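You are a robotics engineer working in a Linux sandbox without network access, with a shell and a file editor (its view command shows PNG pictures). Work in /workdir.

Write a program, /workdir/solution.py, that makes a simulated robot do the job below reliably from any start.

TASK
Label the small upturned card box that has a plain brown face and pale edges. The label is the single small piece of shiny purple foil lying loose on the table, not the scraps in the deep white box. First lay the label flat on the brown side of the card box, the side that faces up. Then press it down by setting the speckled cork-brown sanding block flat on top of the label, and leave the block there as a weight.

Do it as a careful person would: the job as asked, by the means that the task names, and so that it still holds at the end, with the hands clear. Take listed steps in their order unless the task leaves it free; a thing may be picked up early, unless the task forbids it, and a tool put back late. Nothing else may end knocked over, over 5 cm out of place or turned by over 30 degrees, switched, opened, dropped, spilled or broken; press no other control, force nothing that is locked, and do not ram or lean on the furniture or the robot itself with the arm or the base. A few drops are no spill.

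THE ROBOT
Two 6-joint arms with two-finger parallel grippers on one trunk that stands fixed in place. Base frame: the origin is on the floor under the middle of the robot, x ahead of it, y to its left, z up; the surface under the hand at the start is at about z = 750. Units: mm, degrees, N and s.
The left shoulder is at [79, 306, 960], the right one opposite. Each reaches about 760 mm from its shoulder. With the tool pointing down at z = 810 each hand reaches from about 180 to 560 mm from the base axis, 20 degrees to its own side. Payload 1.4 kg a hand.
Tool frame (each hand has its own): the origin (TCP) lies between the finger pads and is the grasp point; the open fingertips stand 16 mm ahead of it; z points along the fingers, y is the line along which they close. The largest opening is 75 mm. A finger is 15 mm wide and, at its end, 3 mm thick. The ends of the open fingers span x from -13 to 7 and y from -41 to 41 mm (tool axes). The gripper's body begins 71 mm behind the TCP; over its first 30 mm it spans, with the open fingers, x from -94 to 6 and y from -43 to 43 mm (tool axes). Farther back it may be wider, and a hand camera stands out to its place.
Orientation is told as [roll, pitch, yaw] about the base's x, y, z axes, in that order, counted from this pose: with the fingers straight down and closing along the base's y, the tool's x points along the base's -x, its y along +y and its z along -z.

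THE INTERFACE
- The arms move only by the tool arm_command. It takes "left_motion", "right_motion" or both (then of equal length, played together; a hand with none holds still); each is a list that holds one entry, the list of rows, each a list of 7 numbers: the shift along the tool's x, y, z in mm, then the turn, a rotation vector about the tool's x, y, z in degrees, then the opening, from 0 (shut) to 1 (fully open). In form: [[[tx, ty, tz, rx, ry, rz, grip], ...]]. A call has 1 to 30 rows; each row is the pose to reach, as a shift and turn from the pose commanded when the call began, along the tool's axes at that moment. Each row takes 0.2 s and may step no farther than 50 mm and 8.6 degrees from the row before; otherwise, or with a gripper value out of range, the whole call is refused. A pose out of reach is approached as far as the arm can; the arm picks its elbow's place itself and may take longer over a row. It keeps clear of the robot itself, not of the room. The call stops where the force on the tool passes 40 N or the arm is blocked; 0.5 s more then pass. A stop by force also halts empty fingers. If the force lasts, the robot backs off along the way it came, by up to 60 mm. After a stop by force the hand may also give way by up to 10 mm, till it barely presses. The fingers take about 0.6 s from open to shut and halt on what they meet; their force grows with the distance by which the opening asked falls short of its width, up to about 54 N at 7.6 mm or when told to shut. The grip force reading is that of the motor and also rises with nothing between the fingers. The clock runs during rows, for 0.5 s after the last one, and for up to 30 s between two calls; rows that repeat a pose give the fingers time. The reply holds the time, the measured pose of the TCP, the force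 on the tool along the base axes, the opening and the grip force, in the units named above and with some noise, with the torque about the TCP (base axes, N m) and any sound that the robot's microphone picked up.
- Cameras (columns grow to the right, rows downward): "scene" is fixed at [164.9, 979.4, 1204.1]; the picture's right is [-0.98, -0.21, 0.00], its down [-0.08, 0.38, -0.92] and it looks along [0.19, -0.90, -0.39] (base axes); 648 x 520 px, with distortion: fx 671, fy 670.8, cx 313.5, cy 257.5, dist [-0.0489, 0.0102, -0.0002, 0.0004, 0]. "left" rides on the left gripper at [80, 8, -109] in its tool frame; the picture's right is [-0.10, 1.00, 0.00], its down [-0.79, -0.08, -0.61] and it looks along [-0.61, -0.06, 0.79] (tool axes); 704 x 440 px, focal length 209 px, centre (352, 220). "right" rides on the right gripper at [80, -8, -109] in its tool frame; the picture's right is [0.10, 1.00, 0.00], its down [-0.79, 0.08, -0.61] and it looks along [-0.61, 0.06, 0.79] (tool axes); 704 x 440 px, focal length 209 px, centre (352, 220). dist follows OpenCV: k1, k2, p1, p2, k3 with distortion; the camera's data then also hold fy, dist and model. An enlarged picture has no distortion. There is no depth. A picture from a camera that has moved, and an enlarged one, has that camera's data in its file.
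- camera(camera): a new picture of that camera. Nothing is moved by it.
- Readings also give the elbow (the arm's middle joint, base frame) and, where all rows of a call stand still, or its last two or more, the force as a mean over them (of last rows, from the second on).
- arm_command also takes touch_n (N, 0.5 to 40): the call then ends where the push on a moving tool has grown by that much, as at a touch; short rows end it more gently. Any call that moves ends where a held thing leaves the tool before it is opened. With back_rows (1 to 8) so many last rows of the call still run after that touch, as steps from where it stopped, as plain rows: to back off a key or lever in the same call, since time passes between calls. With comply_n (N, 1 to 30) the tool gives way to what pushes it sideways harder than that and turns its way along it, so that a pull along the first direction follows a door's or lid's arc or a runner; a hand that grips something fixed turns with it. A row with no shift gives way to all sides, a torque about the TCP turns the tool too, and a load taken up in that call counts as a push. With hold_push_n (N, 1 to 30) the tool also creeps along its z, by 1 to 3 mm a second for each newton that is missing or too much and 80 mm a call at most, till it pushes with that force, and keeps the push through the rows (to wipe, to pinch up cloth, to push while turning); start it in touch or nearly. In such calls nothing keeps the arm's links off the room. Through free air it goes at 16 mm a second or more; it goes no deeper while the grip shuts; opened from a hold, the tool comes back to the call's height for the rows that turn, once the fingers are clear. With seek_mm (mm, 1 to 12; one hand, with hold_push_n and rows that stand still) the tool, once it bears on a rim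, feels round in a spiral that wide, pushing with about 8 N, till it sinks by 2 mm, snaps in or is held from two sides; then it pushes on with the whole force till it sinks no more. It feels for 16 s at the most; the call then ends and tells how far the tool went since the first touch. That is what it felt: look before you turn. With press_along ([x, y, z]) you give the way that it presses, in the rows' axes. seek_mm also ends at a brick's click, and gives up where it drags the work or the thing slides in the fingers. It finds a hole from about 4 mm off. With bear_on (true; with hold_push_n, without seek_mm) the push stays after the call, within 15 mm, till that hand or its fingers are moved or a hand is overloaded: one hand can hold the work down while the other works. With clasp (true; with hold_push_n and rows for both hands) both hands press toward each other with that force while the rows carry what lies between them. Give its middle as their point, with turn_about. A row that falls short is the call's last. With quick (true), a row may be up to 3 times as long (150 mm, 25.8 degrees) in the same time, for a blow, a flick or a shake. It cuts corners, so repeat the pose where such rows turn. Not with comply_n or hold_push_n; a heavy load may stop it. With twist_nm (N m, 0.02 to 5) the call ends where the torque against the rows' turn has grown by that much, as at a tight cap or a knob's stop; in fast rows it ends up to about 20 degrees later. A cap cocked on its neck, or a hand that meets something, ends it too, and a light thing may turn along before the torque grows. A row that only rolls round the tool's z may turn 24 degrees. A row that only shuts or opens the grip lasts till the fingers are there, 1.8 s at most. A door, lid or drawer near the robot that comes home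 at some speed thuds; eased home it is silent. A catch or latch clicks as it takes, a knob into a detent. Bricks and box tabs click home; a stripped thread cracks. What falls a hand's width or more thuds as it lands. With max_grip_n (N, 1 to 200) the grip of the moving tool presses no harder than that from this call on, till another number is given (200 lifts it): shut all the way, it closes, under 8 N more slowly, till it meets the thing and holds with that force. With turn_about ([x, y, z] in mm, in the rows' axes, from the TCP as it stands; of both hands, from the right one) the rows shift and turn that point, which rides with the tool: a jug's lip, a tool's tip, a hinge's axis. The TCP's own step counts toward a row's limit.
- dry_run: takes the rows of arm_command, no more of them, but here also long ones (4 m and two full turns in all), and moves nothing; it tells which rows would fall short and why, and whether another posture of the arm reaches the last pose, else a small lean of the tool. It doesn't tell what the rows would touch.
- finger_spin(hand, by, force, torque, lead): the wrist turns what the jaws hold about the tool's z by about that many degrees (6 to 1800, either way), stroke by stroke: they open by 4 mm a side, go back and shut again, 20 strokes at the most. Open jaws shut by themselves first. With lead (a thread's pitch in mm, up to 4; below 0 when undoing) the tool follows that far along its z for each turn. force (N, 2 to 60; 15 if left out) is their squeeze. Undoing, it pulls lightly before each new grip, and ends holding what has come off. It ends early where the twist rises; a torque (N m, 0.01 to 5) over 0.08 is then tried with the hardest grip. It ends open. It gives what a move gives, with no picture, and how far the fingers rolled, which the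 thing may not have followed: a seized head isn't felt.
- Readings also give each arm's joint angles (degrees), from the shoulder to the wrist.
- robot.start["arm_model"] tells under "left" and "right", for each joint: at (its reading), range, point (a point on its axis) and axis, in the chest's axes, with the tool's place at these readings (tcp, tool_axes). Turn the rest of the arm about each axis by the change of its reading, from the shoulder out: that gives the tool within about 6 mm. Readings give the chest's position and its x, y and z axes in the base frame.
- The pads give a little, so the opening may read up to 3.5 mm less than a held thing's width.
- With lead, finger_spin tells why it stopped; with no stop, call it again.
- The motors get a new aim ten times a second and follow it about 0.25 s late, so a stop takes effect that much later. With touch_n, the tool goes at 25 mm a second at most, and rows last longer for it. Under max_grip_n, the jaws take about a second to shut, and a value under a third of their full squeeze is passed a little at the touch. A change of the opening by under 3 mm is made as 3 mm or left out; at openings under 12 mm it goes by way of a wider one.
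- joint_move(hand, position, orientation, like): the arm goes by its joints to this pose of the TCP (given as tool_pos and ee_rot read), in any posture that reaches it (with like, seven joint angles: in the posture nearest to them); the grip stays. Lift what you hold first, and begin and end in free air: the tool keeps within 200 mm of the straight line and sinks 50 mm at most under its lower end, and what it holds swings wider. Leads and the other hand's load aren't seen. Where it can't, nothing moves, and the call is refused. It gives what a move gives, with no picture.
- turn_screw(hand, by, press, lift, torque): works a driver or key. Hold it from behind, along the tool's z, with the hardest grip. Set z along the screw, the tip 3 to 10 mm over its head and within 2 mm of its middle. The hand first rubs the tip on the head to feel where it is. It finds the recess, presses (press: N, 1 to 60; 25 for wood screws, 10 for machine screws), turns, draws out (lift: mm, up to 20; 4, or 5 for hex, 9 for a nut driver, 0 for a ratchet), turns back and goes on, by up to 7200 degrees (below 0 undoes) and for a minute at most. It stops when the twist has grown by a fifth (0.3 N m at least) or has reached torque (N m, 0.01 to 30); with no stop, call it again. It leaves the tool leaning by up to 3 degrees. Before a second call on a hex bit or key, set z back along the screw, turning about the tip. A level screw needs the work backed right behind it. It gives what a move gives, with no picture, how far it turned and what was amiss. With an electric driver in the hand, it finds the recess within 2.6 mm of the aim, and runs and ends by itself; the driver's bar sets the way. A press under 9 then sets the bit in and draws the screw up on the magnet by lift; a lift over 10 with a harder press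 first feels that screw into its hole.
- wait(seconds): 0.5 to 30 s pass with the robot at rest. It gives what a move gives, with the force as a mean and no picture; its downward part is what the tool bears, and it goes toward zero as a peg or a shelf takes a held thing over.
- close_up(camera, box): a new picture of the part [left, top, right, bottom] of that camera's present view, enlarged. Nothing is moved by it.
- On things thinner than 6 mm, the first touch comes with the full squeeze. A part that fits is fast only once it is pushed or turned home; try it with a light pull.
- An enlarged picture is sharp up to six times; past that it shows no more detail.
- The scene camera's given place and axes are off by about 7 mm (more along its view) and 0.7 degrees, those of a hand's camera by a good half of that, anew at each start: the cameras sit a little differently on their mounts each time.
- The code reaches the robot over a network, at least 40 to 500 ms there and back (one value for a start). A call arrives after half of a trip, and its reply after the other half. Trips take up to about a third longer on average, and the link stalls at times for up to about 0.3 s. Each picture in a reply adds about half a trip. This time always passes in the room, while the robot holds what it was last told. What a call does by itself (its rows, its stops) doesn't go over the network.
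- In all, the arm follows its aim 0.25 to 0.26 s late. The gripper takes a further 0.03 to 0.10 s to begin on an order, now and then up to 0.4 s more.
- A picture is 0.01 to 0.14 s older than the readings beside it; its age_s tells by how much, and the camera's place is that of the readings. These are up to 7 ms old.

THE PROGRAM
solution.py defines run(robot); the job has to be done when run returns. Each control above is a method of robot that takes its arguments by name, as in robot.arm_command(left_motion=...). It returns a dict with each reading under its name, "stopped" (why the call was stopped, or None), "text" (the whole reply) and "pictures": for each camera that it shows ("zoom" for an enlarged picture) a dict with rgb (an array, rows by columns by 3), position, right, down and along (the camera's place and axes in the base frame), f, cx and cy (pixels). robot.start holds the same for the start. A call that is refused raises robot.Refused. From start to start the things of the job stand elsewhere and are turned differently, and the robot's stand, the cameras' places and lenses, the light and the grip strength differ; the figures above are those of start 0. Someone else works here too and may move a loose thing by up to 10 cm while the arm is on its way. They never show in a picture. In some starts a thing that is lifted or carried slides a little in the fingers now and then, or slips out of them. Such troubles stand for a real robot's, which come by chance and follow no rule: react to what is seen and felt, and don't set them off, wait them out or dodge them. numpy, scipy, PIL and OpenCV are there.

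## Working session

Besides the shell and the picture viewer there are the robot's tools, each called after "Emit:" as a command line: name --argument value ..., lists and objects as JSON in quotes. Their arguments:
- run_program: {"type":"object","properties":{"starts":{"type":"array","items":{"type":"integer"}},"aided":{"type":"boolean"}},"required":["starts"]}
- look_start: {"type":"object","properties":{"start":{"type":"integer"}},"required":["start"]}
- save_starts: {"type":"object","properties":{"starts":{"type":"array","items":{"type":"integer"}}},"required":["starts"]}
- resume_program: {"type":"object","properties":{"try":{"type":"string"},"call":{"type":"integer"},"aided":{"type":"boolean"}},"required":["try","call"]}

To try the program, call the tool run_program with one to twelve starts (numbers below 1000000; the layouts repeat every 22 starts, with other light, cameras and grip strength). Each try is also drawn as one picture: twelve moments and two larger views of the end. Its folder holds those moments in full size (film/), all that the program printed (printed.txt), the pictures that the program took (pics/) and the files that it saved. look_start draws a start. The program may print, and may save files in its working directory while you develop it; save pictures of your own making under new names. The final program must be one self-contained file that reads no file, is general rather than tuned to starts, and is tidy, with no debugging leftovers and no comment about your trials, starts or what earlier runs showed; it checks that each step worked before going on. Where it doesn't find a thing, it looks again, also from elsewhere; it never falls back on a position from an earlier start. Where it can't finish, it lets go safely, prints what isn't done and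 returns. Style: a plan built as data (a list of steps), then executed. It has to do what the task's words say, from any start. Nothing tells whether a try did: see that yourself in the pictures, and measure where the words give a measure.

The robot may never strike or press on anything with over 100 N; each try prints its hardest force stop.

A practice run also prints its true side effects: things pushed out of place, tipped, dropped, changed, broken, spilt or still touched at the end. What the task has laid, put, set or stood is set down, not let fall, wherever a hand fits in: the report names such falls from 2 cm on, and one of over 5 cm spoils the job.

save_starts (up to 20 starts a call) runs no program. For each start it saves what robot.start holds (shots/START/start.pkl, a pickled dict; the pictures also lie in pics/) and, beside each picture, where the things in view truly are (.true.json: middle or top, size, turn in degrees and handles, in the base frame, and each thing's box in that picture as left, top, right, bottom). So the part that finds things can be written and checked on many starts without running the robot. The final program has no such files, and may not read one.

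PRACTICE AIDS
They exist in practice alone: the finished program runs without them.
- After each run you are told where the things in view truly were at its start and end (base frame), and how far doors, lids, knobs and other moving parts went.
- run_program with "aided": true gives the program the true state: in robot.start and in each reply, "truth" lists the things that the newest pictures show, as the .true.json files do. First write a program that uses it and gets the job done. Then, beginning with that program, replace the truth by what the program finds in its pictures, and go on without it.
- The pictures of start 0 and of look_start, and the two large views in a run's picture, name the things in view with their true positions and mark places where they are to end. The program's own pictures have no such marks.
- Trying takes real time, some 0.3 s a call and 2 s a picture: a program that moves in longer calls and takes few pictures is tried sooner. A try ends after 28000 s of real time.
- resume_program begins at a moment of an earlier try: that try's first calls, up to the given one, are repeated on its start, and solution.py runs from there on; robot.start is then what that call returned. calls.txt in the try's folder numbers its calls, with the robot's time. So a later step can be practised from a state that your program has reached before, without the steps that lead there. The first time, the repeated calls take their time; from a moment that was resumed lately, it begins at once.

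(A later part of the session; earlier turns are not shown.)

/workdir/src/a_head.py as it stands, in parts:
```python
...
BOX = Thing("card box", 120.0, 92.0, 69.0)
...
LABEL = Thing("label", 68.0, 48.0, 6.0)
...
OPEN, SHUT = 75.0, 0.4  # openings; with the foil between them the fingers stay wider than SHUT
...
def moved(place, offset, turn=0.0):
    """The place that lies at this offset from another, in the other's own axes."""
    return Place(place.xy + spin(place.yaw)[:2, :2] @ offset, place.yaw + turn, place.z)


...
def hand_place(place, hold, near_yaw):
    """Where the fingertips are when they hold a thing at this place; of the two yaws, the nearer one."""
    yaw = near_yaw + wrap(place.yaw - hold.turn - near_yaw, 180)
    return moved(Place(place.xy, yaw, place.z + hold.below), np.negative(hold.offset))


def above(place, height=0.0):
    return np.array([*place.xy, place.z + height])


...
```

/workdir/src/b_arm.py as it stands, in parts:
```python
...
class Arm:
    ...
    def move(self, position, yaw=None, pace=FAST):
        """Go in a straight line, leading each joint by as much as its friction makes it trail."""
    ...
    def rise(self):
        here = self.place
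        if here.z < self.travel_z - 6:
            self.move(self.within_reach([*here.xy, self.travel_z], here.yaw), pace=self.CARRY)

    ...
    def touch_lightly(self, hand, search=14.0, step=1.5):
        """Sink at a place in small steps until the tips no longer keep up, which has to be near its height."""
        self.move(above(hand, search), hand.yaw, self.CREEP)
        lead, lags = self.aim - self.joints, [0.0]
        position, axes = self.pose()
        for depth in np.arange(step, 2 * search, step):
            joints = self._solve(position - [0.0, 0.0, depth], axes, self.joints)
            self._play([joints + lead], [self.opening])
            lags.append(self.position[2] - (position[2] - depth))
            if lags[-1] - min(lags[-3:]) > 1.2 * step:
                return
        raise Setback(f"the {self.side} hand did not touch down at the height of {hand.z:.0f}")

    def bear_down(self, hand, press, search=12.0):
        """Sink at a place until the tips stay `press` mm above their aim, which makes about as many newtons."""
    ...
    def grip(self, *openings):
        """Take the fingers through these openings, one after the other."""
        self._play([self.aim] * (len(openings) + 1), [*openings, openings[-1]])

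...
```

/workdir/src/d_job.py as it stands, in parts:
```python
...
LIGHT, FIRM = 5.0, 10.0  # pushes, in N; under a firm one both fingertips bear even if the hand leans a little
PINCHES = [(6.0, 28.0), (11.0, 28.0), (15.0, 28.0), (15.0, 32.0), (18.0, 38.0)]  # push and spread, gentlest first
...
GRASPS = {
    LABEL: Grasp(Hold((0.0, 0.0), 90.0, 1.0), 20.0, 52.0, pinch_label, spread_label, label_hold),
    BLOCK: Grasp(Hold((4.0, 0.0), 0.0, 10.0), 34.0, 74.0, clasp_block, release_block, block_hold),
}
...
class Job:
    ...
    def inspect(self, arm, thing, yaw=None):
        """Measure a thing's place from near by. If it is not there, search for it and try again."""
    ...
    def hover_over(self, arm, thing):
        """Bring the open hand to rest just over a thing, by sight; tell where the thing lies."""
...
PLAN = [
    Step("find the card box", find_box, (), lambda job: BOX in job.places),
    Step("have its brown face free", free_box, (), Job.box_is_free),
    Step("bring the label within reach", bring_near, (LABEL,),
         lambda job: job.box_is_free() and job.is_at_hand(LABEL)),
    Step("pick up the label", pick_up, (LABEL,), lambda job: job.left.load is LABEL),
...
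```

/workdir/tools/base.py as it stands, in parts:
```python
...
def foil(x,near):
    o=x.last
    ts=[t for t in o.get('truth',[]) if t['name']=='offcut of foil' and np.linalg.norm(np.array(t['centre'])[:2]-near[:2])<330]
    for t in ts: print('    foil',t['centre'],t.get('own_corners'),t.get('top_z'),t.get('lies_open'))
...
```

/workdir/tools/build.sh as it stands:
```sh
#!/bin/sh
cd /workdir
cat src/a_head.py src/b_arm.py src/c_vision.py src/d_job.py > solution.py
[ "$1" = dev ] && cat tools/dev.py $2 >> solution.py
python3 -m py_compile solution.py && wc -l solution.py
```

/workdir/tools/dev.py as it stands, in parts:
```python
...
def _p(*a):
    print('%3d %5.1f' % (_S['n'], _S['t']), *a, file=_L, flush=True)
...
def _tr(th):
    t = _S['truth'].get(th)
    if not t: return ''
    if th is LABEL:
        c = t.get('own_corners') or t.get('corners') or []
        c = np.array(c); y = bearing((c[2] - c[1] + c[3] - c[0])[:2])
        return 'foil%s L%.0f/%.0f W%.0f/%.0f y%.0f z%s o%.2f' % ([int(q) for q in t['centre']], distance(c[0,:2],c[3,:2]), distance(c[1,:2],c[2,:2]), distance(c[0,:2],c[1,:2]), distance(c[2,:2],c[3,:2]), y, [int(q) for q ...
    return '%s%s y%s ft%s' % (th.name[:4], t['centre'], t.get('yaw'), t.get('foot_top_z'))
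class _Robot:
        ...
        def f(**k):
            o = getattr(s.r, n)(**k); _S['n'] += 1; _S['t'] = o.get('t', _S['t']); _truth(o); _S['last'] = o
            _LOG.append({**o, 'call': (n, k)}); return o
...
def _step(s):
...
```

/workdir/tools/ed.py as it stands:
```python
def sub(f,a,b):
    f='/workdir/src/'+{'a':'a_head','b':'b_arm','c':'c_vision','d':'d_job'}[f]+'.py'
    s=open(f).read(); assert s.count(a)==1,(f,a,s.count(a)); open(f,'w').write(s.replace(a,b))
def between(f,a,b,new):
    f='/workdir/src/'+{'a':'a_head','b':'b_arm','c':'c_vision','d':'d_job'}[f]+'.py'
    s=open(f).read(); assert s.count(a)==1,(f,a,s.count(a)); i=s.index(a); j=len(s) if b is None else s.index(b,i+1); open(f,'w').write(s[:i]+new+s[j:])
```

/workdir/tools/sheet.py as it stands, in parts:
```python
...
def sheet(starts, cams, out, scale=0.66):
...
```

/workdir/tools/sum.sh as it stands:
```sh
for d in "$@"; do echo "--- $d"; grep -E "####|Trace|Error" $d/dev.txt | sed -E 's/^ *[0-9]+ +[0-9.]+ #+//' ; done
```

```bash
cd /workdir && sh tools/sum.sh runs/032_start* | grep -vE "^ (lay|set) |withdrawn sand" | cut -c1-200 | uniq
```

```text
--- runs/032_start30
 pick foil[425, 207, 865] L36/43 W32/44 y39 z[8, 1, 2, 0] o0.64 
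   withdrawn foil[433, 323, 824] L38/46 W26/43 y96 z[6, 6, 0, 2] o0.65
   withdrawn foil[440, 321, 823] L44/54 W25/46 y105 z[10, 8, 0, 6] o0.75
   withdrawn foil[431, 331, 822] L52/53 W34/46 y107 z[8, 6, 0, 6] o0.81
   withdrawn foil[443, 326, 824] L53/53 W24/46 y116 z[7, 12, 0, 12] o0.78
   withdrawn foil[438, 319, 822] L48/46 W43/48 y108 z[11, 13, 5, 0] o0.81
 smoo foil[438, 319, 822] L48/46 W43/48 y108 z[11, 13, 5, 0] o0.81 
!!!!! pick up the block Setback('the sanding block has gone from under the hand') foil[438, 319, 822] L48/46 W43/48 y108 z[11, 13, 5, 0] o0.81
 pick foil[438, 319, 822] L48/46 W43/48 y108 z[11, 13, 5, 0] o0.81 
 END t229 foil[439, 318, 819] L52/62 W48/49 y105 z[0, 0, 0, 0] o0.92 card[437.0, 332.0, 784.0] y-3.0 ft[750.0, 819.0] sand[437.0, 317.0, 834.0] y111.0 ft[819.0, 849.0]
--- runs/032_start44
 pick foil[326, 207, 866] L47/41 W45/39 y30 z[2, 1, 3, 0] o0.63 
   withdrawn foil[422, 445, 822] L60/56 W49/44 y29 z[4, 0, 6, 6] o0.94
   withdrawn foil[434, 445, 823] L59/56 W48/43 y27 z[6, 0, 6, 8] o0.90
   withdrawn foil[422, 452, 822] L60/56 W49/44 y28 z[5, 0, 4, 2] o0.93
   withdrawn foil[419, 441, 822] L59/54 W48/47 y15 z[8, 1, 0, 4] o0.94
 smoo foil[419, 441, 822] L59/54 W48/47 y15 z[8, 1, 0, 4] o0.94 
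 pick foil[419, 441, 822] L59/54 W48/47 y15 z[8, 1, 0, 4] o0.94 
 END t208 foil[420, 441, 819] L64/56 W49/48 y17 z[0, 0, 0, 0] o0.97 card[425.0, 447.0, 784.0] y-60.0 ft[750.0, 819.0] sand[417.0, 440.0, 834.0] y13.0 ft[819.0, 849.0]
--- runs/032_start48
 pick foil[326, 8, 864] L40/47 W47/46 y22 z[0, 9, 11, 11] o0.71 
   withdrawn foil[370, 242, 824] L50/65 W43/42 y46 z[0, 0, 2, 4] o0.84
   withdrawn foil[364, 232, 824] L49/64 W44/45 y44 z[3, 5, 0, 6] o0.86
   withdrawn foil[368, 244, 823] L46/63 W47/45 y37 z[0, 4, 9, 9] o0.88
   withdrawn foil[362, 238, 823] L46/63 W48/47 y33 z[0, 5, 3, 7] o0.89
   withdrawn foil[355, 240, 822] L50/65 W47/48 y27 z[0, 12, 5, 7] o0.93
 smoo foil[355, 240, 822] L50/65 W47/48 y27 z[0, 12, 5, 7] o0.93 
 pick foil[355, 240, 822] L50/65 W47/48 y27 z[0, 12, 5, 7] o0.93 
 END t240 foil[355, 240, 819] L50/66 W49/49 y28 z[0, 0, 0, 0] o0.93 card[363.0, 238.0, 784.0] y142.0 ft[750.0, 819.0] sand[352.0, 240.0, 834.0] y31.0 ft[819.0, 849.0]
--- runs/032_start56
 pick foil[276, 56, 865] L41/45 W46/47 y22 z[0, 9, 7, 4] o0.72 
   withdrawn foil[264, 201, 823] L45/49 W45/46 y57 z[0, 9, 4, 4] o0.77
   withdrawn foil[268, 204, 821] L43/59 W48/48 y58 z[2, 1, 0, 7] o0.81
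   withdrawn foil[263, 205, 823] L49/55 W47/48 y49 z[0, 9, 0, 0] o0.85
   withdrawn foil[269, 210, 822] L48/57 W49/49 y52 z[4, 5, 0, 1] o0.86
   withdrawn foil[265, 208, 822] L48/57 W48/48 y50 z[2, 7, 0, 0] o0.87
 smoo foil[265, 208, 822] L48/57 W48/48 y50 z[2, 7, 0, 0] o0.87 
!!!!! pick up the block Setback('the sanding block has gone from under the hand') foil[265, 208, 822] L48/57 W48/48 y50 z[2, 7, 0, 0] o0.87
 pick foil[265, 208, 822] L48/57 W48/48 y50 z[2, 7, 0, 0] o0.87 
 END t250 foil[276, 230, 819] L47/59 W49/49 y48 z[0, 0, 0, 0] o0.85 card[264.0, 207.0, 784.0] y153.0 ft[750.0, 819.0] sand[266.0, 209.0, 834.0] y-130.0 ft[819.0, 849.0]
--- runs/032_start58
 pick foil[375, 156, 865] L49/43 W49/44 y27 z[0, 3, 9, 13] o0.75 
   withdrawn foil[336, 265, 823] L64/62 W47/45 y2 z[5, 0, 9, 15] o1.00
 smoo foil[336, 265, 823] L64/62 W47/45 y2 z[5, 0, 9, 15] o1.00 
 pick foil[336, 265, 823] L64/62 W47/45 y2 z[5, 0, 9, 15] o1.00 
 END t108 foil[339, 265, 819] L69/65 W49/50 y2 z[0, 0, 0, 0] o1.00 card[335.0, 264.0, 784.0] y93.0 ft[750.0, 819.0] sand[337.0, 267.0, 834.0] y5.0 ft[819.0, 849.0]
--- runs/032_start62
 pick foil[329, 204, 868] L38/43 W44/31 y21 z[10, 0, 3, 14] o0.61 
   withdrawn foil[379, 442, 823] L55/48 W45/41 y54 z[8, 0, 10, 7] o0.84
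   withdrawn foil[378, 439, 823] L53/54 W44/43 y53 z[9, 0, 3, 10] o0.87
   withdrawn foil[373, 443, 823] L59/52 W47/45 y55 z[10, 10, 9, 0] o0.94
 smoo foil[373, 443, 823] L59/52 W47/45 y55 z[10, 10, 9, 0] o0.94 
!!!!! pick up the block Setback('the sanding block has gone from under the hand') foil[373, 443, 823] L59/52 W47/45 y55 z[10, 10, 9, 0] o0.94
 pick foil[373, 443, 823] L59/52 W47/45 y55 z[10, 10, 9, 0] o0.94 
 END t190 foil[373, 442, 819] L66/58 W49/48 y53 z[0, 0, 0, 0] o1.00 card[379.0, 445.0, 784.0] y-35.0 ft[750.0, 819.0] sand[375.0, 446.0, 834.0] y51.0 ft[819.0, 849.0]
```

View /workdir/runs/032_start30/film.png

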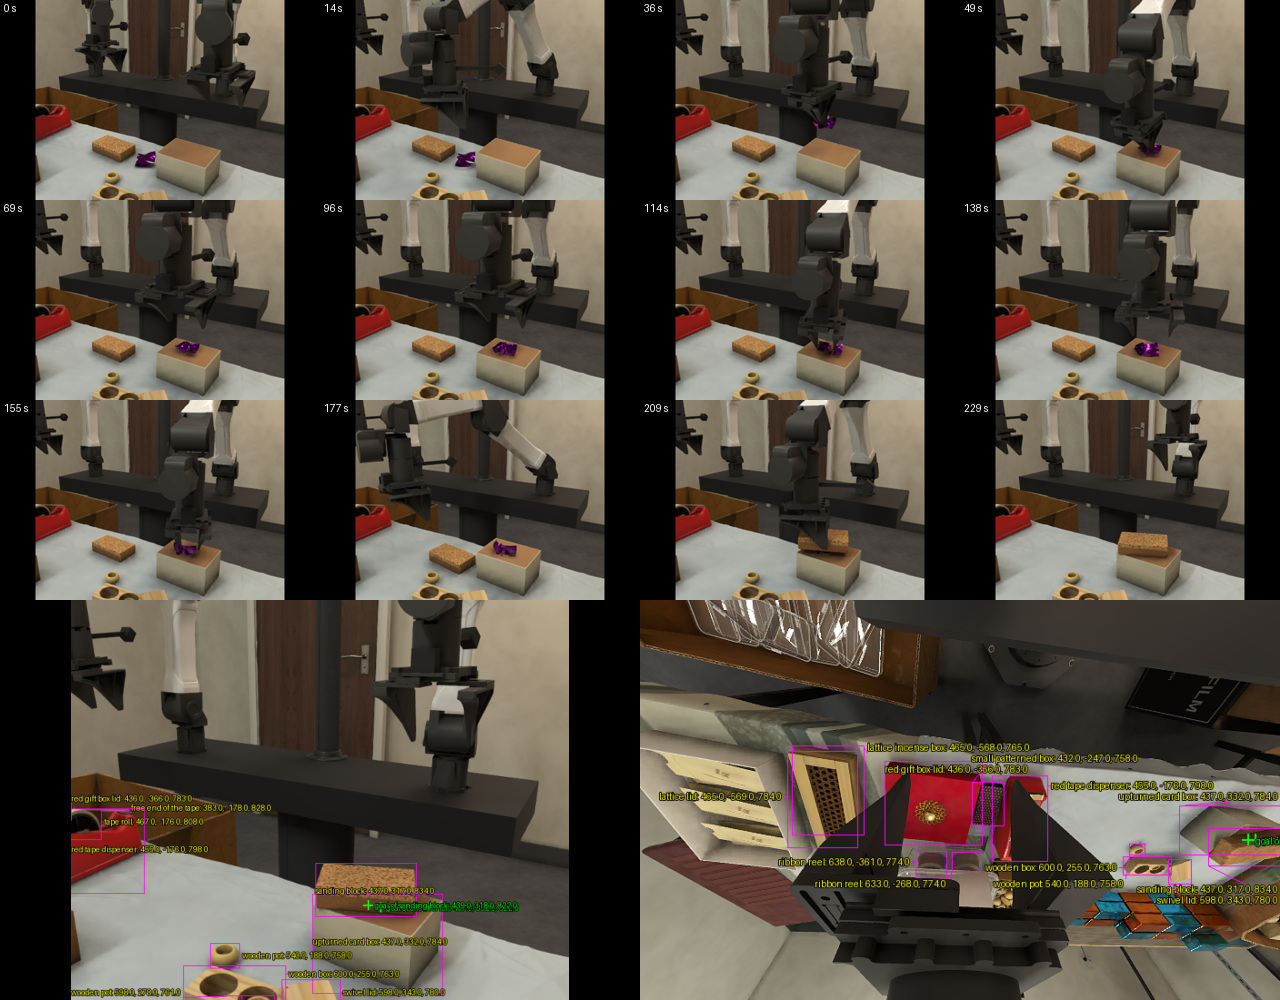

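```bash
cd /workdir && awk '/===== set the block/,0' runs/032_start56/dev.txt | cut -c1-220
```

```text
111 210.7 ===== set the block on the label
113 220.7 l move [ 363.1  155.7  895. ] y49 p3 v22 err [ 0.7  0.8 -1.4] dy-0.1 F [ 3.3 -2.   0.1] w61.0 sand[366.0, 158.0, 904.0] y-129.0 ft[887.0, 921.0]
114 220.7 l LOOK  card[-0.6  0.5 -1.3] labe[-0.1  0.2 -1.7]^ len54 o0.71 | b [ 1.8 -1.4  1.4] sd [ 0.3  0.3  0.9] tw-1.6 m [ 0.4  4.1 -5.1] 17 hold [ 4.1  0. ] 6.3
115 223.5 l move [ 262.2  205.2  870.3] y48 p3 v22 err [ 0.4  0.8 -0.3] dy-0.0 F [ 3.  -1.2  0.1] w61.0 sand[265.0, 209.0, 881.0] y-130.0 ft[864.0, 898.0]
116 225.1 l move [ 262.2  205.2  855.3] y48 p3 v10 err [-1.7  0.5 -1.8] dy-0.1 F [ 0.3  0.6  1.6] w61.0 sand[264.0, 209.0, 864.0] y-130.0 ft[848.0, 881.0]
117 225.1 l LOOK   | b [ 1.8 -1.4  1.4] sd [ 0.3  0.3  0.9] tw-1.6 m [ 0.4  4.1 -5.1] 17 hold [ 1.2  0. ] 5.6
118 227.4 l move [ 264.1  207.4  838.6] y48 p3 v5 err [-1.   0.7 -2.3] dy0.0 F [ 1.  -1.9  1.2] w61.0 sand[267.0, 210.0, 847.0] y-130.0 ft[830.0, 864.0]
119 228.2     step z835.1 F [ 0.1 -1.2  2.4] sand[266.0, 210.0, 846.0] y-130.0 ft[829.0, 863.0] foil[265, 208, 822] 
120 229.1     step z833.6 F [-0.2 -0.3  2.2] sand[266.0, 211.0, 845.0] y-130.0 ft[828.0, 862.0] foil[265, 208, 822] 
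121 229.9     step z832.4 F [-1.  -0.4  1.7] sand[267.0, 211.0, 843.0] y-130.0 ft[826.0, 860.0] foil[265, 208, 822] 
122 230.8     step z830.5 F [-0.5 -0.9  1.5] sand[266.0, 211.0, 841.0] y-130.0 ft[824.0, 858.0] foil[265, 208, 822] 
123 231.6     step z829.3 F [ 0.2 -1.5  1.8] sand[267.0, 211.0, 840.0] y-130.0 ft[823.0, 857.0] foil[265, 208, 822] 
124 232.5     step z827.6 F [ 0.5 -1.   1.9] sand[266.0, 211.0, 838.0] y-130.0 ft[821.0, 855.0] foil[265, 208, 821] 
125 233.3     step z826.6 F [ 0.6 -0.6  1.1] sand[267.0, 211.0, 837.0] y-130.0 ft[821.0, 854.0] foil[265, 208, 821] 
126 234.1     step z824.8 F [ 0.2 -0.5  1.1] sand[266.0, 211.0, 836.0] y-130.0 ft[819.0, 853.0] foil[265, 208, 820] 
127 235.0     step z824.5 F [-0.6  0.7  3. ] sand[266.0, 210.0, 835.0] y-130.0 ft[819.0, 852.0] foil[266, 210, 820] 
128 235.8     step z823.6 F [ 3.8 -0.5  4.5] sand[266.0, 209.0, 835.0] y-130.0 ft[818.0, 851.0] foil[267, 213, 819] 
129 236.6     step z823.2 F [ 3.7 -0.9  3.1] sand[266.0, 209.0, 834.0] y-130.0 ft[818.0, 850.0] foil[271, 220, 819] 
130 237.5     step z822.7 F [ 2.3  0.8  5.8] sand[266.0, 209.0, 834.0] y-130.0 ft[818.0, 849.0] foil[274, 226, 819] 
131 239.1 l grip 75.0 w 75.0 F 0.9 [ 262.7  205.5  823.2] foil[276, 230, 819] L48/59 W48/49 y48 z[0, 0, 0, 0] o0.85 sand[266.0, 209.0, 834.0] y-130.0 ft[819.0, 849.0]
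132 242.4 l move [ 262.7  205.5  861.2] y48 p3 v5 err [-0.2 -0.6  0.4] dy0.0 F [ 0.1  1.8 -1.6] w75.0 
133 243.4 l grip 75.0 w 75.0 F -2.0 [ 262.6  204.9  861.7] foil[276, 230, 819] L47/59 W49/49 y48 z[0, 0, 0, 0] o0.85 sand[266.0, 209.0, 834.0] y-130.0 ft[819.0, 849.0]
133 243.4 ####   withdrawn sand[266.0, 209.0, 834.0] y-130.0 ft[819.0, 849.0]
134 244.9 l move [ 281.3  227.1  919. ] y49 p0 v36 err [-1.4  1.5 -1.3] dy0.1 F [-2.8 -0.6 -2.5] w75.0 
135 244.9 l LOOK  sand[-2.6 -4.8  1.2]^  | b [ 1.8 -1.4  1.4] sd [ 0.3  0.3  0.9] tw-1.6 m [ 0.4  4.1 -5.1] 17 
135 244.9 #### set  foil[276, 230, 819] L47/59 W49/49 y48 z[0, 0, 0, 0] o0.85 sand[266.0, 209.0, 834.0] y-130.0 ft[819.0, 849.0]
135 244.9 ===== take the hands clear
136 246.7 l move [ 278.8  227.8  975. ] y49 p0 v36 err [-0.5  1.4  1.2] dy-0.2 F [ 0.  -0.2 -1.8] w75.0 
137 250.0 l move [ 260.  340.  975.] y0 p0 v36 err [-1.7 -0.2 -0.2] dy0.0 F [ 1.6  1.1  1.3] w75.0 
137 250.0 #### END t250 foil[276, 230, 819] L47/59 W49/49 y48 z[0, 0, 0, 0] o0.85 card[264.0, 207.0, 784.0] y153.0 ft[750.0, 819.0] sand[266.0, 209.0, 834.0] y-130.0 ft[819.0, 849.0]
```

```bash
cd /workdir && cat > tools/lags.py <<'E'
import re,sys,glob,numpy as np
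np.set_printoptions(precision=1,suppress=True,linewidth=220)
for d in sys.argv[1:]:
    L=open(d+'/dev.txt').read().split('\n'); i=0
    while i<len(L):
        if 'step z' in L[i]:
            m=re.search(r'move \[(.*?)\].*err \[(.*?)\]',L[i-1])
            z0=float(m[1].split()[2])+float(m[2].split()[2]); zs=[];ft=[];foil=[]
            while 'step z' in L[i]:
                zs.append(float(re.search(r'step z([\d.]+)',L[i])[1])); ft.append(re.search(r'ft\[([\d.]+), ([\d.]+)',L[i]).groups())
                foil.append([float(q) for q in re.search(r'foil\[(\d+), (\d+)',L[i]).groups()]); i+=1
            lag=np.array(zs)-(z0-1.5*np.arange(1,len(zs)+1))
            low=np.array([float(f[0]) for f in ft]); base=819 if low[-1]>800 else 750
            print(d[5:],base,' '.join('%.1f%s'%(l,'*' if b<=base else '') for l,b in zip(lag,low)),'creep %.0f'%np.linalg.norm(np.subtract(foil[-1],foil[0])), 'tilt',float(ft[0][1])-float(ft[0][0])-30)
        i+=1
E
python3 tools/lags.py runs/025_* runs/027_* runs/032_*
```

```text
025_start31 819 0.5 1.6 1.9 2.3 2.9 2.7 3.9 3.2 4.0 3.4* 4.2* 5.3* creep 0 tilt 3.0
025_start32 819 -0.4 -0.4 -0.4 0.0 -0.7 -0.7 -0.4 -0.8 -0.7 -0.6* 0.5* 1.7* creep 0 tilt 0.0
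025_start33 750 0.6* 1.9* creep 0 tilt 9.0
025_start33 819 -0.3 -0.2 -0.3* 1.0* 2.4* creep 0 tilt 1.0
025_start35 750 0.0 -0.1 -0.9 -0.9 -0.7* 0.7* 2.2* creep 0 tilt 0.0
025_start35 819 0.6 -0.3 -1.0 -0.2 -1.3 0.2 -0.7* 0.6* 1.7* creep 1 tilt 5.0
027_start25 750 1.5* 2.8* creep 0 tilt 6.0
027_start25 819 0.6 0.1 1.3 0.7 1.2 1.3 1.5 2.2* 3.5* creep 1 tilt 1.0
027_start30 819 1.4* 2.6* creep 20 tilt 4.0
027_start35 819 -0.6* 0.6* 1.7* creep 1 tilt 7.0
027_start37 819 -0.9* 0.5* 1.8* creep 0 tilt 11.0
027_start38 750 0.6 2.1 creep 0 tilt 2.0
027_start38 819 0.3 0.4 -0.2 0.7 0.1 0.6 0.6* 1.6* 2.9* creep 0 tilt 3.0
027_start39 819 0.9 0.7 1.5 0.4 0.5 0.4* 1.7* 3.0* creep 1 tilt 3.0
032_start30 819 -0.1 -0.4 0.4 0.1 -0.1 0.2 0.4 0.9 -0.5* 0.5* 1.8* creep 0 tilt 2.0
032_start44 819 1.1 0.8 1.0 1.1 0.4 0.2 -0.3 0.7 1.4* 2.5* creep 1 tilt 2.0
032_start48 819 0.3 -0.0 0.5 0.6 1.2 0.6 0.6 0.8 0.7* 2.0* 3.3* creep 0 tilt 3.0
032_start56 819 0.3 0.3 0.6 0.2 0.5 0.3 0.8 0.5* 1.7* 2.3* 3.4* 4.4* creep 20 tilt 4.0
032_start58 819 0.9 1.2 1.6 1.5 0.8 1.3 1.0 1.5 2.1 2.4* 3.4* 4.8* creep 3 tilt 4.0
032_start62 819 -0.3 -0.4 -0.4 -0.2 -0.6 0.6 -0.3 0.3 0.4* 1.8* 3.0* creep 1 tilt 3.0
```

```bash
cd /workdir && PYTHONPATH=tools python3 - <<'E'
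from ed import *
sub('b','''            if lags[-1] - min(lags[-3:]) > 1.2 * step:
''','''            if lags[-1] - min(lags[-3:]) > (1.2 if depth < search - 4 else 0.75) * step:
''')
E
cat tools/x3.py; cat > tools/x4.py <<'E'

def _stroke(job, arm, edge, first, last):
    label = job.hover_over(arm, LABEL)
    hand = moved(hand_place(label, GRASPS[LABEL].hold, arm.yaw), (edge, 0.0))
    arm.grip(first)
    arm.bear_down(hand, LIGHT)
    arm.bear_down(hand._replace(xy=hand.xy + job.places[BOX].xy - label.xy), FIRM)
    arm.grip(*np.arange(first + 6, last + 1, 6.0))
    job.places[LABEL] = label._replace(xy=job.places[BOX].xy)
    arm.move(above(arm.place, 14), pace=arm.CREEP); arm.rise(); arm.grip(OPEN)
    job.inspect(arm, LABEL, hand.yaw)
    _p('####   stroke', edge, first, last, _tr(LABEL), 'seen %.0f %.2f' % (job.sheet.length, job.sheet.openness))
def _smooth(job):
    for edge, first, last in [(13, 30, 54), (-13, 30, 54), (13, 14, 38), (-13, 14, 38), (13, 36, 60), (-13, 36, 60)]:
        _stroke(job, job.left, edge, float(first), float(last))
    job.label_smoothed = True
PLAN[5] = _step(PLAN[5]._replace(action=_smooth))
PINCHES[0] = (10.0, 31.0)
del PLAN[6:]
E
sh tools/build.sh dev tools/x4.py
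```

```text
# experiment: quick pinch
PRESS,SPREAD=6.0,24.0
def pinch_label(job, arm, hand):
    arm.grip(SPREAD)
    arm.bear_down(hand, press=PRESS)
    arm.calibration.learn_height(arm.linkage.pose(arm.joints)[0][2], hand.z)
    arm.grip(0.0); _p('#### w%.1f'%arm.width, _tr(LABEL))
    job.label_smoothed = False
    if arm.width < 0.4:
        arm.grip(SPREAD)
        raise Setback("the fingertips slid over the label")
def spread_label(arm, hand):
    arm.bear_down(hand, LIGHT)
    arm.let_go(8.0)
    arm.bear_down(hand, 7.0)
    arm.grip(36.0)
GRASPS[LABEL]=GRASPS[LABEL]._replace(take=pinch_label,release=spread_label)
PLAN[:]=PLAN[:5]
MOST_SETBACKS=0
1261 solution.py
```

Emit:
run_program --starts '[30,56,48,35]' --aided true

```text
start 30: the program ran to its end; ended at 219 s after 133 calls; force stops 0; side effects: none; picture: runs/033_start30/film.png
truly, at the start (base frame, mm): offcut of foil middle [425.0, 205.0, 754.0], its own corners [[383.0, 211.0, 761.0], [406.0, 169.0, 754.0], [467.0, 200.0, 756.0], [442.0, 241.0, 760.0]], 100% lying open; upturned card box middle [437.0, 332.0, 784.0], turned -3.0 degrees; sanding block middle [432.0, 104.0, 765.0], turned 85.0 degrees; free end of the tape middle [383.0, -178.0, 828.0], slid to 0.0 (shut 0.0, open 45.0); wooden box middle [419.0, 630.0, 846.0], turned 159.0 degrees; swivel lid middle [598.0, 343.0, 780.0], turned to 128.7 degrees (shut 0.0, open 135.0); swivel lid middle [423.0, 646.0, 851.0], turned to -0.0 degrees (shut 0.0, open 135.0); tape roll middle [467.0, -176.0, 808.0], turned to 0.0 degrees (shut 0.0, open 360.0); red tape dispenser middle [455.0, -176.0, 798.0], turned -89.0 degrees; swivel lid middle [356.0, 662.0, 810.0], turned to -0.0 degrees (shut 0.0, open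 135.0); wooden pot middle [598.0, 278.0, 761.0], turned -80.0 degrees; wooden box middle [600.0, 255.0, 763.0], turned -86.0 degrees; wooden pot middle [540.0, 188.0, 758.0], turned -50.0 degrees; wooden box middle [357.0, 678.0, 809.0], turned 169.0 degrees; wooden box middle [460.0, 677.0, 823.0], turned -70.0 degrees; swivel lid middle [547.0, 656.0, 866.0], turned to -0.0 degrees (shut 0.0, open 135.0)
truly, at the end (base frame, mm): offcut of foil middle [429.0, 322.0, 821.0], its own corners [[397.0, 312.0, 823.0], [439.0, 289.0, 823.0], [463.0, 332.0, 824.0], [422.0, 359.0, 821.0]], 85% lying open; upturned card box middle [437.0, 333.0, 784.0], turned -3.0 degrees; sanding block middle [432.0, 104.0, 765.0], turned 85.0 degrees; swivel lid middle [598.0, 343.0, 780.0], turned to 128.7 degrees (shut 0.0, open 135.0); wooden pot middle [598.0, 278.0, 761.0], turned -80.0 degrees; wooden box middle [600.0, 255.0, 763.0], turned -86.0 degrees; wooden pot middle [540.0, 188.0, 758.0], turned -50.0 degrees; free end of the tape middle [383.0, -178.0, 828.0], slid to 0.0 (shut 0.0, open 45.0); red gift box lid middle [436.0, -366.0, 783.0], turned -93.0 degrees; small patterned box middle [432.0, -247.0, 758.0], turned -92.0 degrees; tape roll middle [467.0, -176.0, 808.0], turned to 0.0 degrees (shut 0.0, open 360.0); red tape dispenser middle [455.0, -176.0, 798.0], turned -89.0 degrees; wrapped parcel middle [785.0, 327.0, 834.0], turned -89.0 degrees; wrapped parcel middle [783.0, 326.0, 801.0], turned -90.0 degrees; ball of spoilt foil middle [597.0, -345.0, 911.0], turned -74.0 degrees; wrapped parcel middle [785.0, 431.0, 834.0], turned -89.0 degrees
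truly, parts that move: free end of the tape slides from 0 (shut) to 45 (open) mm: 0 at the start, 0 to 0 on the way, 0 at the end; swivel lid turns from 0 (shut) to 135 (open) degrees: 128.7 at the start, 128.7 to 128.7 on the way, 128.7 at the end; swivel lid turns from 0 (shut) to 135 (open) degrees: -0 at the start, -0 to -0 on the way, -0 at the end; tape roll turns from 0 (shut) to 360 (open) degrees: 0 at the start, 0 to 0 on the way, 0 at the end; swivel lid turns from 0 (shut) to 135 (open) degrees: -0 at the start, -0 to -0 on the way, -0 at the end; swivel lid turns from 0 (shut) to 135 (open) degrees: -0 at the start, -0 to -0 on the way, -0 at the end; swivel lid turns from 0 (shut) to 135 (open) degrees: 128.7 at the start, 128.7 to 128.7 on the way, 128.7 at the end
pick up the label: the fingertips slid over the label
Done: the label lies on the box, under the sanding block.

start 56: the program ran to its end; ended at 182 s after 124 calls; force stops 0; side effects: none; picture: runs/033_start56/film.png
truly, at the start (base frame, mm): offcut of foil middle [275.0, 55.0, 754.0], its own corners [[233.0, 61.0, 761.0], [256.0, 19.0, 754.0], [317.0, 50.0, 756.0], [292.0, 91.0, 760.0]], 100% lying open; upturned card box middle [264.0, 207.0, 784.0], turned 153.0 degrees; sanding block middle [400.0, -86.0, 765.0], turned 89.0 degrees; wooden pot middle [390.0, 38.0, 758.0], turned -50.0 degrees; swivel lid middle [447.0, 193.0, 780.0], turned to 128.7 degrees (shut 0.0, open 135.0); wooden pot middle [448.0, 128.0, 761.0], turned -80.0 degrees; wooden box middle [269.0, 480.0, 846.0], turned 159.0 degrees; wooden box middle [450.0, 105.0, 763.0], turned -86.0 degrees; swivel lid middle [273.0, 496.0, 851.0], turned to -0.0 degrees (shut 0.0, open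 135.0); wooden pot lid middle [507.0, -138.0, 782.0], turned -108.0 degrees; swivel lid middle [397.0, 506.0, 866.0], turned to -0.0 degrees (shut 0.0, open 135.0); wooden pot middle [499.0, -134.0, 762.0], turned 8.0 degrees; wooden pot middle [505.0, -159.0, 779.0], turned -115.0 degrees; free end of the tape middle [233.0, -328.0, 828.0], slid to 0.0 (shut 0.0, open 45.0); wooden box middle [397.0, 506.0, 849.0], turned -157.0 degrees; tape roll middle [317.0, -326.0, 808.0], turned to 0.0 degrees (shut 0.0, open 360.0)
truly, at the end (base frame, mm): offcut of foil middle [269.0, 209.0, 821.0], its own corners [[230.0, 196.0, 824.0], [273.0, 172.0, 825.0], [302.0, 216.0, 827.0], [273.0, 249.0, 822.0]], 97% lying open; upturned card box middle [264.0, 208.0, 784.0], turned 153.0 degrees; sanding block middle [400.0, -86.0, 765.0], turned 89.0 degrees; free end of the tape middle [233.0, -328.0, 828.0], slid to 0.0 (shut 0.0, open 45.0); tape roll middle [317.0, -326.0, 808.0], turned to 0.0 degrees (shut 0.0, open 360.0); swivel lid middle [447.0, 193.0, 780.0], turned to 128.7 degrees (shut 0.0, open 135.0); ball of spoilt foil middle [449.0, -406.0, 910.0], turned 98.0 degrees; red tape dispenser middle [305.0, -326.0, 798.0], turned -89.0 degrees; wooden pot middle [448.0, 128.0, 761.0], turned -80.0 degrees; wooden box middle [450.0, 105.0, 763.0], turned -86.0 degrees; wooden pot middle [390.0, 38.0, 758.0], turned -50.0 degrees; small patterned box middle [282.0, -397.0, 758.0], turned -92.0 degrees; offcut of foil middle [461.0, -466.0, 933.0], its own corners [[422.0, -427.0, 920.0], [449.0, -521.0, 932.0], [502.0, -505.0, 946.0], [476.0, -413.0, 927.0]], 100% lying open; ball of spoilt foil middle [498.0, -393.0, 910.0], turned 51.0 degrees; red gift box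 lid middle [286.0, -516.0, 783.0], turned -93.0 degrees; wooden box middle [269.0, 480.0, 846.0], turned 159.0 degrees
truly, parts that move: swivel lid turns from 0 (shut) to 135 (open) degrees: 128.7 at the start, 128.7 to 128.7 on the way, 128.7 at the end; swivel lid turns from 0 (shut) to 135 (open) degrees: -0 at the start, -0 to -0 on the way, -0 at the end; swivel lid turns from 0 (shut) to 135 (open) degrees: -0 at the start, -0 to -0 on the way, -0 at the end; free end of the tape slides from 0 (shut) to 45 (open) mm: 0 at the start, 0 to 0 on the way, 0 at the end; tape roll turns from 0 (shut) to 360 (open) degrees: 0 at the start, 0 to 0 on the way, 0 at the end; swivel lid turns from 0 (shut) to 135 (open) degrees: 0 at the start, 0 to 0 on the way, 0 at the end; swivel lid turns from 0 (shut) to 135 (open) degrees: 0 at the start, 0 to 0 on the way, 0 at the end; swivel lid turns from 0 (shut) to 135 (open) degrees: 128.7 at the start, 128.7 to 128.7 on the way, 128.7 at the end
Done: the label lies on the box, under the sanding block.

start 48: the program ran to its end; ended at 246 s after 128 calls; force stops 0; side effects: none; picture: runs/033_start48/film.png
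truly, at the start (base frame, mm): offcut of foil middle [325.0, 5.0, 754.0], its own corners [[283.0, 11.0, 761.0], [306.0, -31.0, 754.0], [367.0, 0.0, 756.0], [342.0, 41.0, 760.0]], 100% lying open; upturned card box middle [363.0, 238.0, 784.0], turned 142.0 degrees; sanding block middle [276.0, -87.0, 765.0], turned -80.0 degrees; wooden pot middle [440.0, -12.0, 758.0], turned -50.0 degrees; swivel lid middle [497.0, 143.0, 780.0], turned to 128.7 degrees (shut 0.0, open 135.0); free end of the tape middle [283.0, -378.0, 828.0], slid to 0.0 (shut 0.0, open 45.0); wooden pot middle [498.0, 78.0, 761.0], turned -80.0 degrees; wooden box middle [319.0, 430.0, 846.0], turned 159.0 degrees; wooden box middle [500.0, 55.0, 763.0], turned -86.0 degrees; wooden pot lid middle [557.0, -188.0, 782.0], turned -108.0 degrees; tape roll middle [367.0, -376.0, 808.0], turned to 0.0 degrees (shut 0.0, open 360.0); swivel lid middle [323.0, 446.0, 851.0], turned to -0.0 degrees (shut 0.0, open 135.0); red tape dispenser middle [355.0, -376.0, 798.0], turned -89.0 degrees; wooden pot middle [586.0, -200.0, 783.0], turned 123.0 degrees; wooden pot middle [552.0, -277.0, 780.0], turned -95.0 degrees; swivel lid middle [447.0, 456.0, 866.0], turned to -0.0 degrees (shut 0.0, open 135.0)
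truly, at the end (base frame, mm): offcut of foil middle [362.0, 243.0, 821.0], its own corners [[325.0, 244.0, 822.0], [349.0, 205.0, 819.0], [398.0, 245.0, 826.0], [372.0, 282.0, 820.0]], 98% lying open; upturned card box middle [363.0, 239.0, 784.0], turned 142.0 degrees; sanding block middle [277.0, -87.0, 765.0], turned -80.0 degrees; free end of the tape middle [283.0, -378.0, 828.0], slid to 0.0 (shut 0.0, open 45.0); swivel lid middle [497.0, 143.0, 780.0], turned to 128.7 degrees (shut 0.0, open 135.0); tape roll middle [367.0, -376.0, 808.0], turned to 0.0 degrees (shut 0.0, open 360.0); wooden pot middle [498.0, 78.0, 761.0], turned -80.0 degrees; red tape dispenser middle [355.0, -376.0, 798.0], turned -89.0 degrees; wooden box middle [500.0, 55.0, 763.0], turned -86.0 degrees; small patterned box middle [332.0, -447.0, 758.0], turned -92.0 degrees; wooden pot middle [440.0, -12.0, 758.0], turned -50.0 degrees; wrapped parcel middle [685.0, 231.0, 834.0], turned -89.0 degrees; offcut of foil middle [511.0, -516.0, 933.0], its own corners [[472.0, -477.0, 920.0], [499.0, -571.0, 932.0], [552.0, -555.0, 946.0], [526.0, -463.0, 927.0]], 100% lying open; red gift box lid middle [336.0, -566.0, 783.0], turned -93.0 degrees; wrapped parcel middle [683.0, 231.0, 801.0], turned -89.0 degrees; wrapped parcel middle [685.0, 127.0, 834.0], turned -89.0 degrees
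truly, parts that move: swivel lid turns from 0 (shut) to 135 (open) degrees: 128.7 at the start, 128.7 to 128.7 on the way, 128.7 at the end; free end of the tape slides from 0 (shut) to 45 (open) mm: 0 at the start, 0 to 0 on the way, 0 at the end; tape roll turns from 0 (shut) to 360 (open) degrees: 0 at the start, 0 to 0 on the way, 0 at the end; swivel lid turns from 0 (shut) to 135 (open) degrees: -0 at the start, -0 to -0 on the way, -0 at the end; swivel lid turns from 0 (shut) to 135 (open) degrees: -0 at the start, -0 to -0 on the way, -0 at the end; swivel lid turns from 0 (shut) to 135 (open) degrees: 128.7 at the start, 128.7 to 128.7 on the way, 128.7 at the end; swivel lid turns from 0 (shut) to 135 (open) degrees: 0 at the start, 0 to 0 on the way, 0 at the end; swivel lid turns from 0 (shut) to 135 (open) degrees: 0 at the start, 0 to 0 on the way, 0 at the end
Done: the label lies on the box, under the sanding block.

start 35: the program ran to its end; ended at 250 s after 125 calls; force stops 0; side effects: none; picture: runs/033_start35/film.png
truly, at the start (base frame, mm): offcut of foil middle [275.0, 55.0, 754.0], its own corners [[233.0, 61.0, 761.0], [256.0, 19.0, 754.0], [317.0, 50.0, 756.0], [292.0, 91.0, 760.0]], 100% lying open; upturned card box middle [259.0, 253.0, 784.0], turned -83.0 degrees; sanding block middle [325.0, -83.0, 765.0], turned 34.0 degrees; wooden pot middle [390.0, 38.0, 758.0], turned -50.0 degrees; wooden box middle [269.0, 480.0, 846.0], turned 159.0 degrees; swivel lid middle [273.0, 496.0, 851.0], turned to -0.0 degrees (shut 0.0, open 135.0); swivel lid middle [447.0, 193.0, 780.0], turned to 128.7 degrees (shut 0.0, open 135.0); swivel lid middle [397.0, 506.0, 866.0], turned to -0.0 degrees (shut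 0.0, open 135.0); wooden box middle [397.0, 506.0, 849.0], turned -157.0 degrees; wooden box middle [450.0, 105.0, 763.0], turned -86.0 degrees; wooden box middle [310.0, 527.0, 823.0], turned -70.0 degrees; wooden pot middle [448.0, 128.0, 761.0], turned -80.0 degrees; wooden pot lid middle [507.0, -138.0, 782.0], turned -108.0 degrees; swivel lid middle [206.0, 512.0, 810.0], turned to -0.0 degrees (shut 0.0, open 135.0); wooden pot middle [505.0, -159.0, 779.0], turned -115.0 degrees; free end of the tape middle [233.0, -328.0, 828.0], slid to 0.0 (shut 0.0, open 45.0)
truly, at the end (base frame, mm): offcut of foil middle [262.0, 261.0, 823.0], its own corners [[225.0, 278.0, 825.0], [238.0, 231.0, 827.0], [295.0, 242.0, 829.0], [293.0, 288.0, 822.0]], 99% lying open; upturned card box middle [260.0, 255.0, 784.0], turned -83.0 degrees; sanding block middle [325.0, -83.0, 765.0], turned 34.0 degrees; free end of the tape middle [233.0, -328.0, 828.0], slid to 0.0 (shut 0.0, open 45.0); tape roll middle [317.0, -326.0, 808.0], turned to 0.0 degrees (shut 0.0, open 360.0); ball of spoilt foil middle [449.0, -406.0, 910.0], turned 98.0 degrees; red tape dispenser middle [305.0, -326.0, 798.0], turned -89.0 degrees; swivel lid middle [447.0, 193.0, 780.0], turned to 128.7 degrees (shut 0.0, open 135.0); small patterned box middle [282.0, -397.0, 758.0], turned -92.0 degrees; wooden pot middle [448.0, 128.0, 761.0], turned -80.0 degrees; wooden box middle [450.0, 105.0, 763.0], turned -86.0 degrees; wooden pot middle [390.0, 38.0, 758.0], turned -50.0 degrees; red gift box lid middle [286.0, -516.0, 783.0], turned -93.0 degrees; ball of spoilt foil middle [466.0, -543.0, 910.0], turned 67.0 degrees; wooden pot middle [500.0, -316.0, 779.0], turned -75.0 degrees; offcut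 of foil middle [503.0, -535.0, 932.0], its own corners [[453.0, -519.0, 933.0], [469.0, -571.0, 938.0], [553.0, -549.0, 938.0], [537.0, -498.0, 932.0]], 100% lying open
truly, parts that move: swivel lid turns from 0 (shut) to 135 (open) degrees: -0 at the start, -0 to -0 on the way, -0 at the end; swivel lid turns from 0 (shut) to 135 (open) degrees: 128.7 at the start, 128.7 to 128.7 on the way, 128.7 at the end; swivel lid turns from 0 (shut) to 135 (open) degrees: -0 at the start, -0 to -0 on the way, -0 at the end; swivel lid turns from 0 (shut) to 135 (open) degrees: -0 at the start, -0 to -0 on the way, -0 at the end; free end of the tape slides from 0 (shut) to 45 (open) mm: 0 at the start, 0 to 0 on the way, 0 at the end; tape roll turns from 0 (shut) to 360 (open) degrees: 0 at the start, 0 to 0 on the way, 0 at the end; swivel lid turns from 0 (shut) to 135 (open) degrees: 128.7 at the start, 128.7 to 128.7 on the way, 128.7 at the end
Done: the label lies on the box, under the sanding block.
```

```bash
cd /workdir && sh tools/sum.sh runs/033_start* | grep -vE "^ (lay|set|smoo|END) |withdrawn sand" | cut -c1-200 | uniq
```

```text
--- runs/033_start30
!!!!! pick up the label Setback('the fingertips slid over the label') foil[433, 209, 753] L66/59 W46/47 y29 z[1, 0, 2, 6] o1.00
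 pick foil[433, 211, 861] L50/38 W47/46 y1 z[8, 4, 0, 13] o0.71 
   withdrawn foil[437, 322, 823] L51/43 W46/46 y80 z[5, 0, 4, 7] o0.76
   stroke 13 30.0 54.0 foil[441, 318, 822] L53/45 W47/46 y79 z[8, 0, 4, 13] o0.79 seen 54 0.71
   stroke -13 30.0 54.0 foil[434, 318, 821] L58/45 W49/49 y79 z[4, 0, 8, 2] o0.84 seen 56 0.77
   stroke 13 14.0 38.0 foil[442, 319, 821] L55/48 W49/49 y77 z[1, 0, 0, 3] o0.85 seen 53 0.74
   stroke -13 14.0 38.0 foil[433, 323, 822] L51/49 W46/49 y72 z[8, 3, 3, 0] o0.82 seen 52 0.73
   stroke 13 36.0 60.0 foil[436, 317, 821] L53/50 W47/49 y68 z[7, 2, 3, 0] o0.83 seen 51 0.73
   stroke -13 36.0 60.0 foil[429, 322, 821] L53/49 W48/49 y61 z[2, 2, 3, 0] o0.85 seen 51 0.73
--- runs/033_start35
 pick foil[276, 56, 863] L51/50 W49/45 y29 z[0, 4, 5, 7] o0.82 
   withdrawn foil[265, 254, 823] L54/56 W49/45 y14 z[0, 1, 5, 7] o0.92
   stroke 13 30.0 54.0 foil[264, 251, 822] L55/60 W49/47 y7 z[1, 2, 0, 7] o0.94 seen 59 0.85
   stroke -13 30.0 54.0 foil[267, 255, 822] L62/60 W50/48 y13 z[1, 4, 0, 2] o0.99 seen 63 0.94
   stroke 13 14.0 38.0 foil[268, 252, 823] L66/56 W48/47 y13 z[0, 7, 3, 10] o0.96 seen 66 0.97
   stroke -13 14.0 38.0 foil[264, 260, 824] L62/57 W48/47 y15 z[7, 4, 5, 0] o0.96 seen 66 0.97
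   stroke 13 36.0 60.0 foil[259, 257, 823] L68/58 W49/47 y11 z[2, 1, 5, 0] o1.00 seen 67 0.97
   stroke -13 36.0 60.0 foil[262, 261, 823] L69/58 W49/46 y10 z[3, 5, 7, 0] o0.99 seen 66 0.95
--- runs/033_start48
 pick foil[326, 10, 866] L43/36 W41/27 y13 z[2, 0, 2, 6] o0.54 
   withdrawn foil[362, 230, 823] L52/42 W40/39 y41 z[7, 8, 9, 0] o0.71
   stroke 13 30.0 54.0 foil[357, 226, 822] L51/48 W40/43 y39 z[10, 0, 6, 0] o0.73 seen 53 0.69
   stroke -13 30.0 54.0 foil[354, 235, 822] L65/51 W46/42 y40 z[3, 2, 10, 0] o0.89 seen 63 0.81
   stroke 13 14.0 38.0 foil[362, 240, 822] L59/61 W47/45 y38 z[2, 2, 12, 0] o0.93 seen 64 0.85
   stroke -13 14.0 38.0 foil[354, 240, 821] L61/60 W45/45 y37 z[4, 2, 5, 0] o0.90 seen 65 0.84
   stroke 13 36.0 60.0 foil[369, 244, 821] L61/65 W45/46 y38 z[3, 0, 6, 0] o0.95 seen 64 0.85
   stroke -13 36.0 60.0 foil[362, 243, 821] L60/63 W46/45 y39 z[3, 0, 7, 1] o0.98 seen 62 0.85
--- runs/033_start56
 pick foil[278, 54, 865] L50/40 W48/31 y24 z[0, 2, 13, 14] o0.66 
   withdrawn foil[266, 201, 823] L65/55 W49/36 y57 z[2, 0, 9, 7] o0.92
   stroke 13 30.0 54.0 foil[267, 194, 822] L66/53 W50/43 y49 z[4, 0, 6, 8] o0.95 seen 65 0.82
   stroke -13 30.0 54.0 foil[272, 210, 822] L67/53 W48/44 y53 z[1, 6, 2, 0] o0.95 seen 67 0.89
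   stroke 13 14.0 38.0 foil[269, 203, 823] L66/52 W48/43 y53 z[3, 3, 0, 4] o0.92 seen 66 0.83
   stroke -13 14.0 38.0 foil[262, 201, 822] L67/51 W49/45 y56 z[1, 3, 1, 0] o0.97 seen 65 0.88
   stroke 13 36.0 60.0 foil[264, 192, 822] L66/52 W49/45 y47 z[1, 4, 4, 0] o0.96 seen 65 0.88
   stroke -13 36.0 60.0 foil[269, 209, 821] L68/53 W49/44 y53 z[2, 3, 5, 0] o0.97 seen 65 0.88
```

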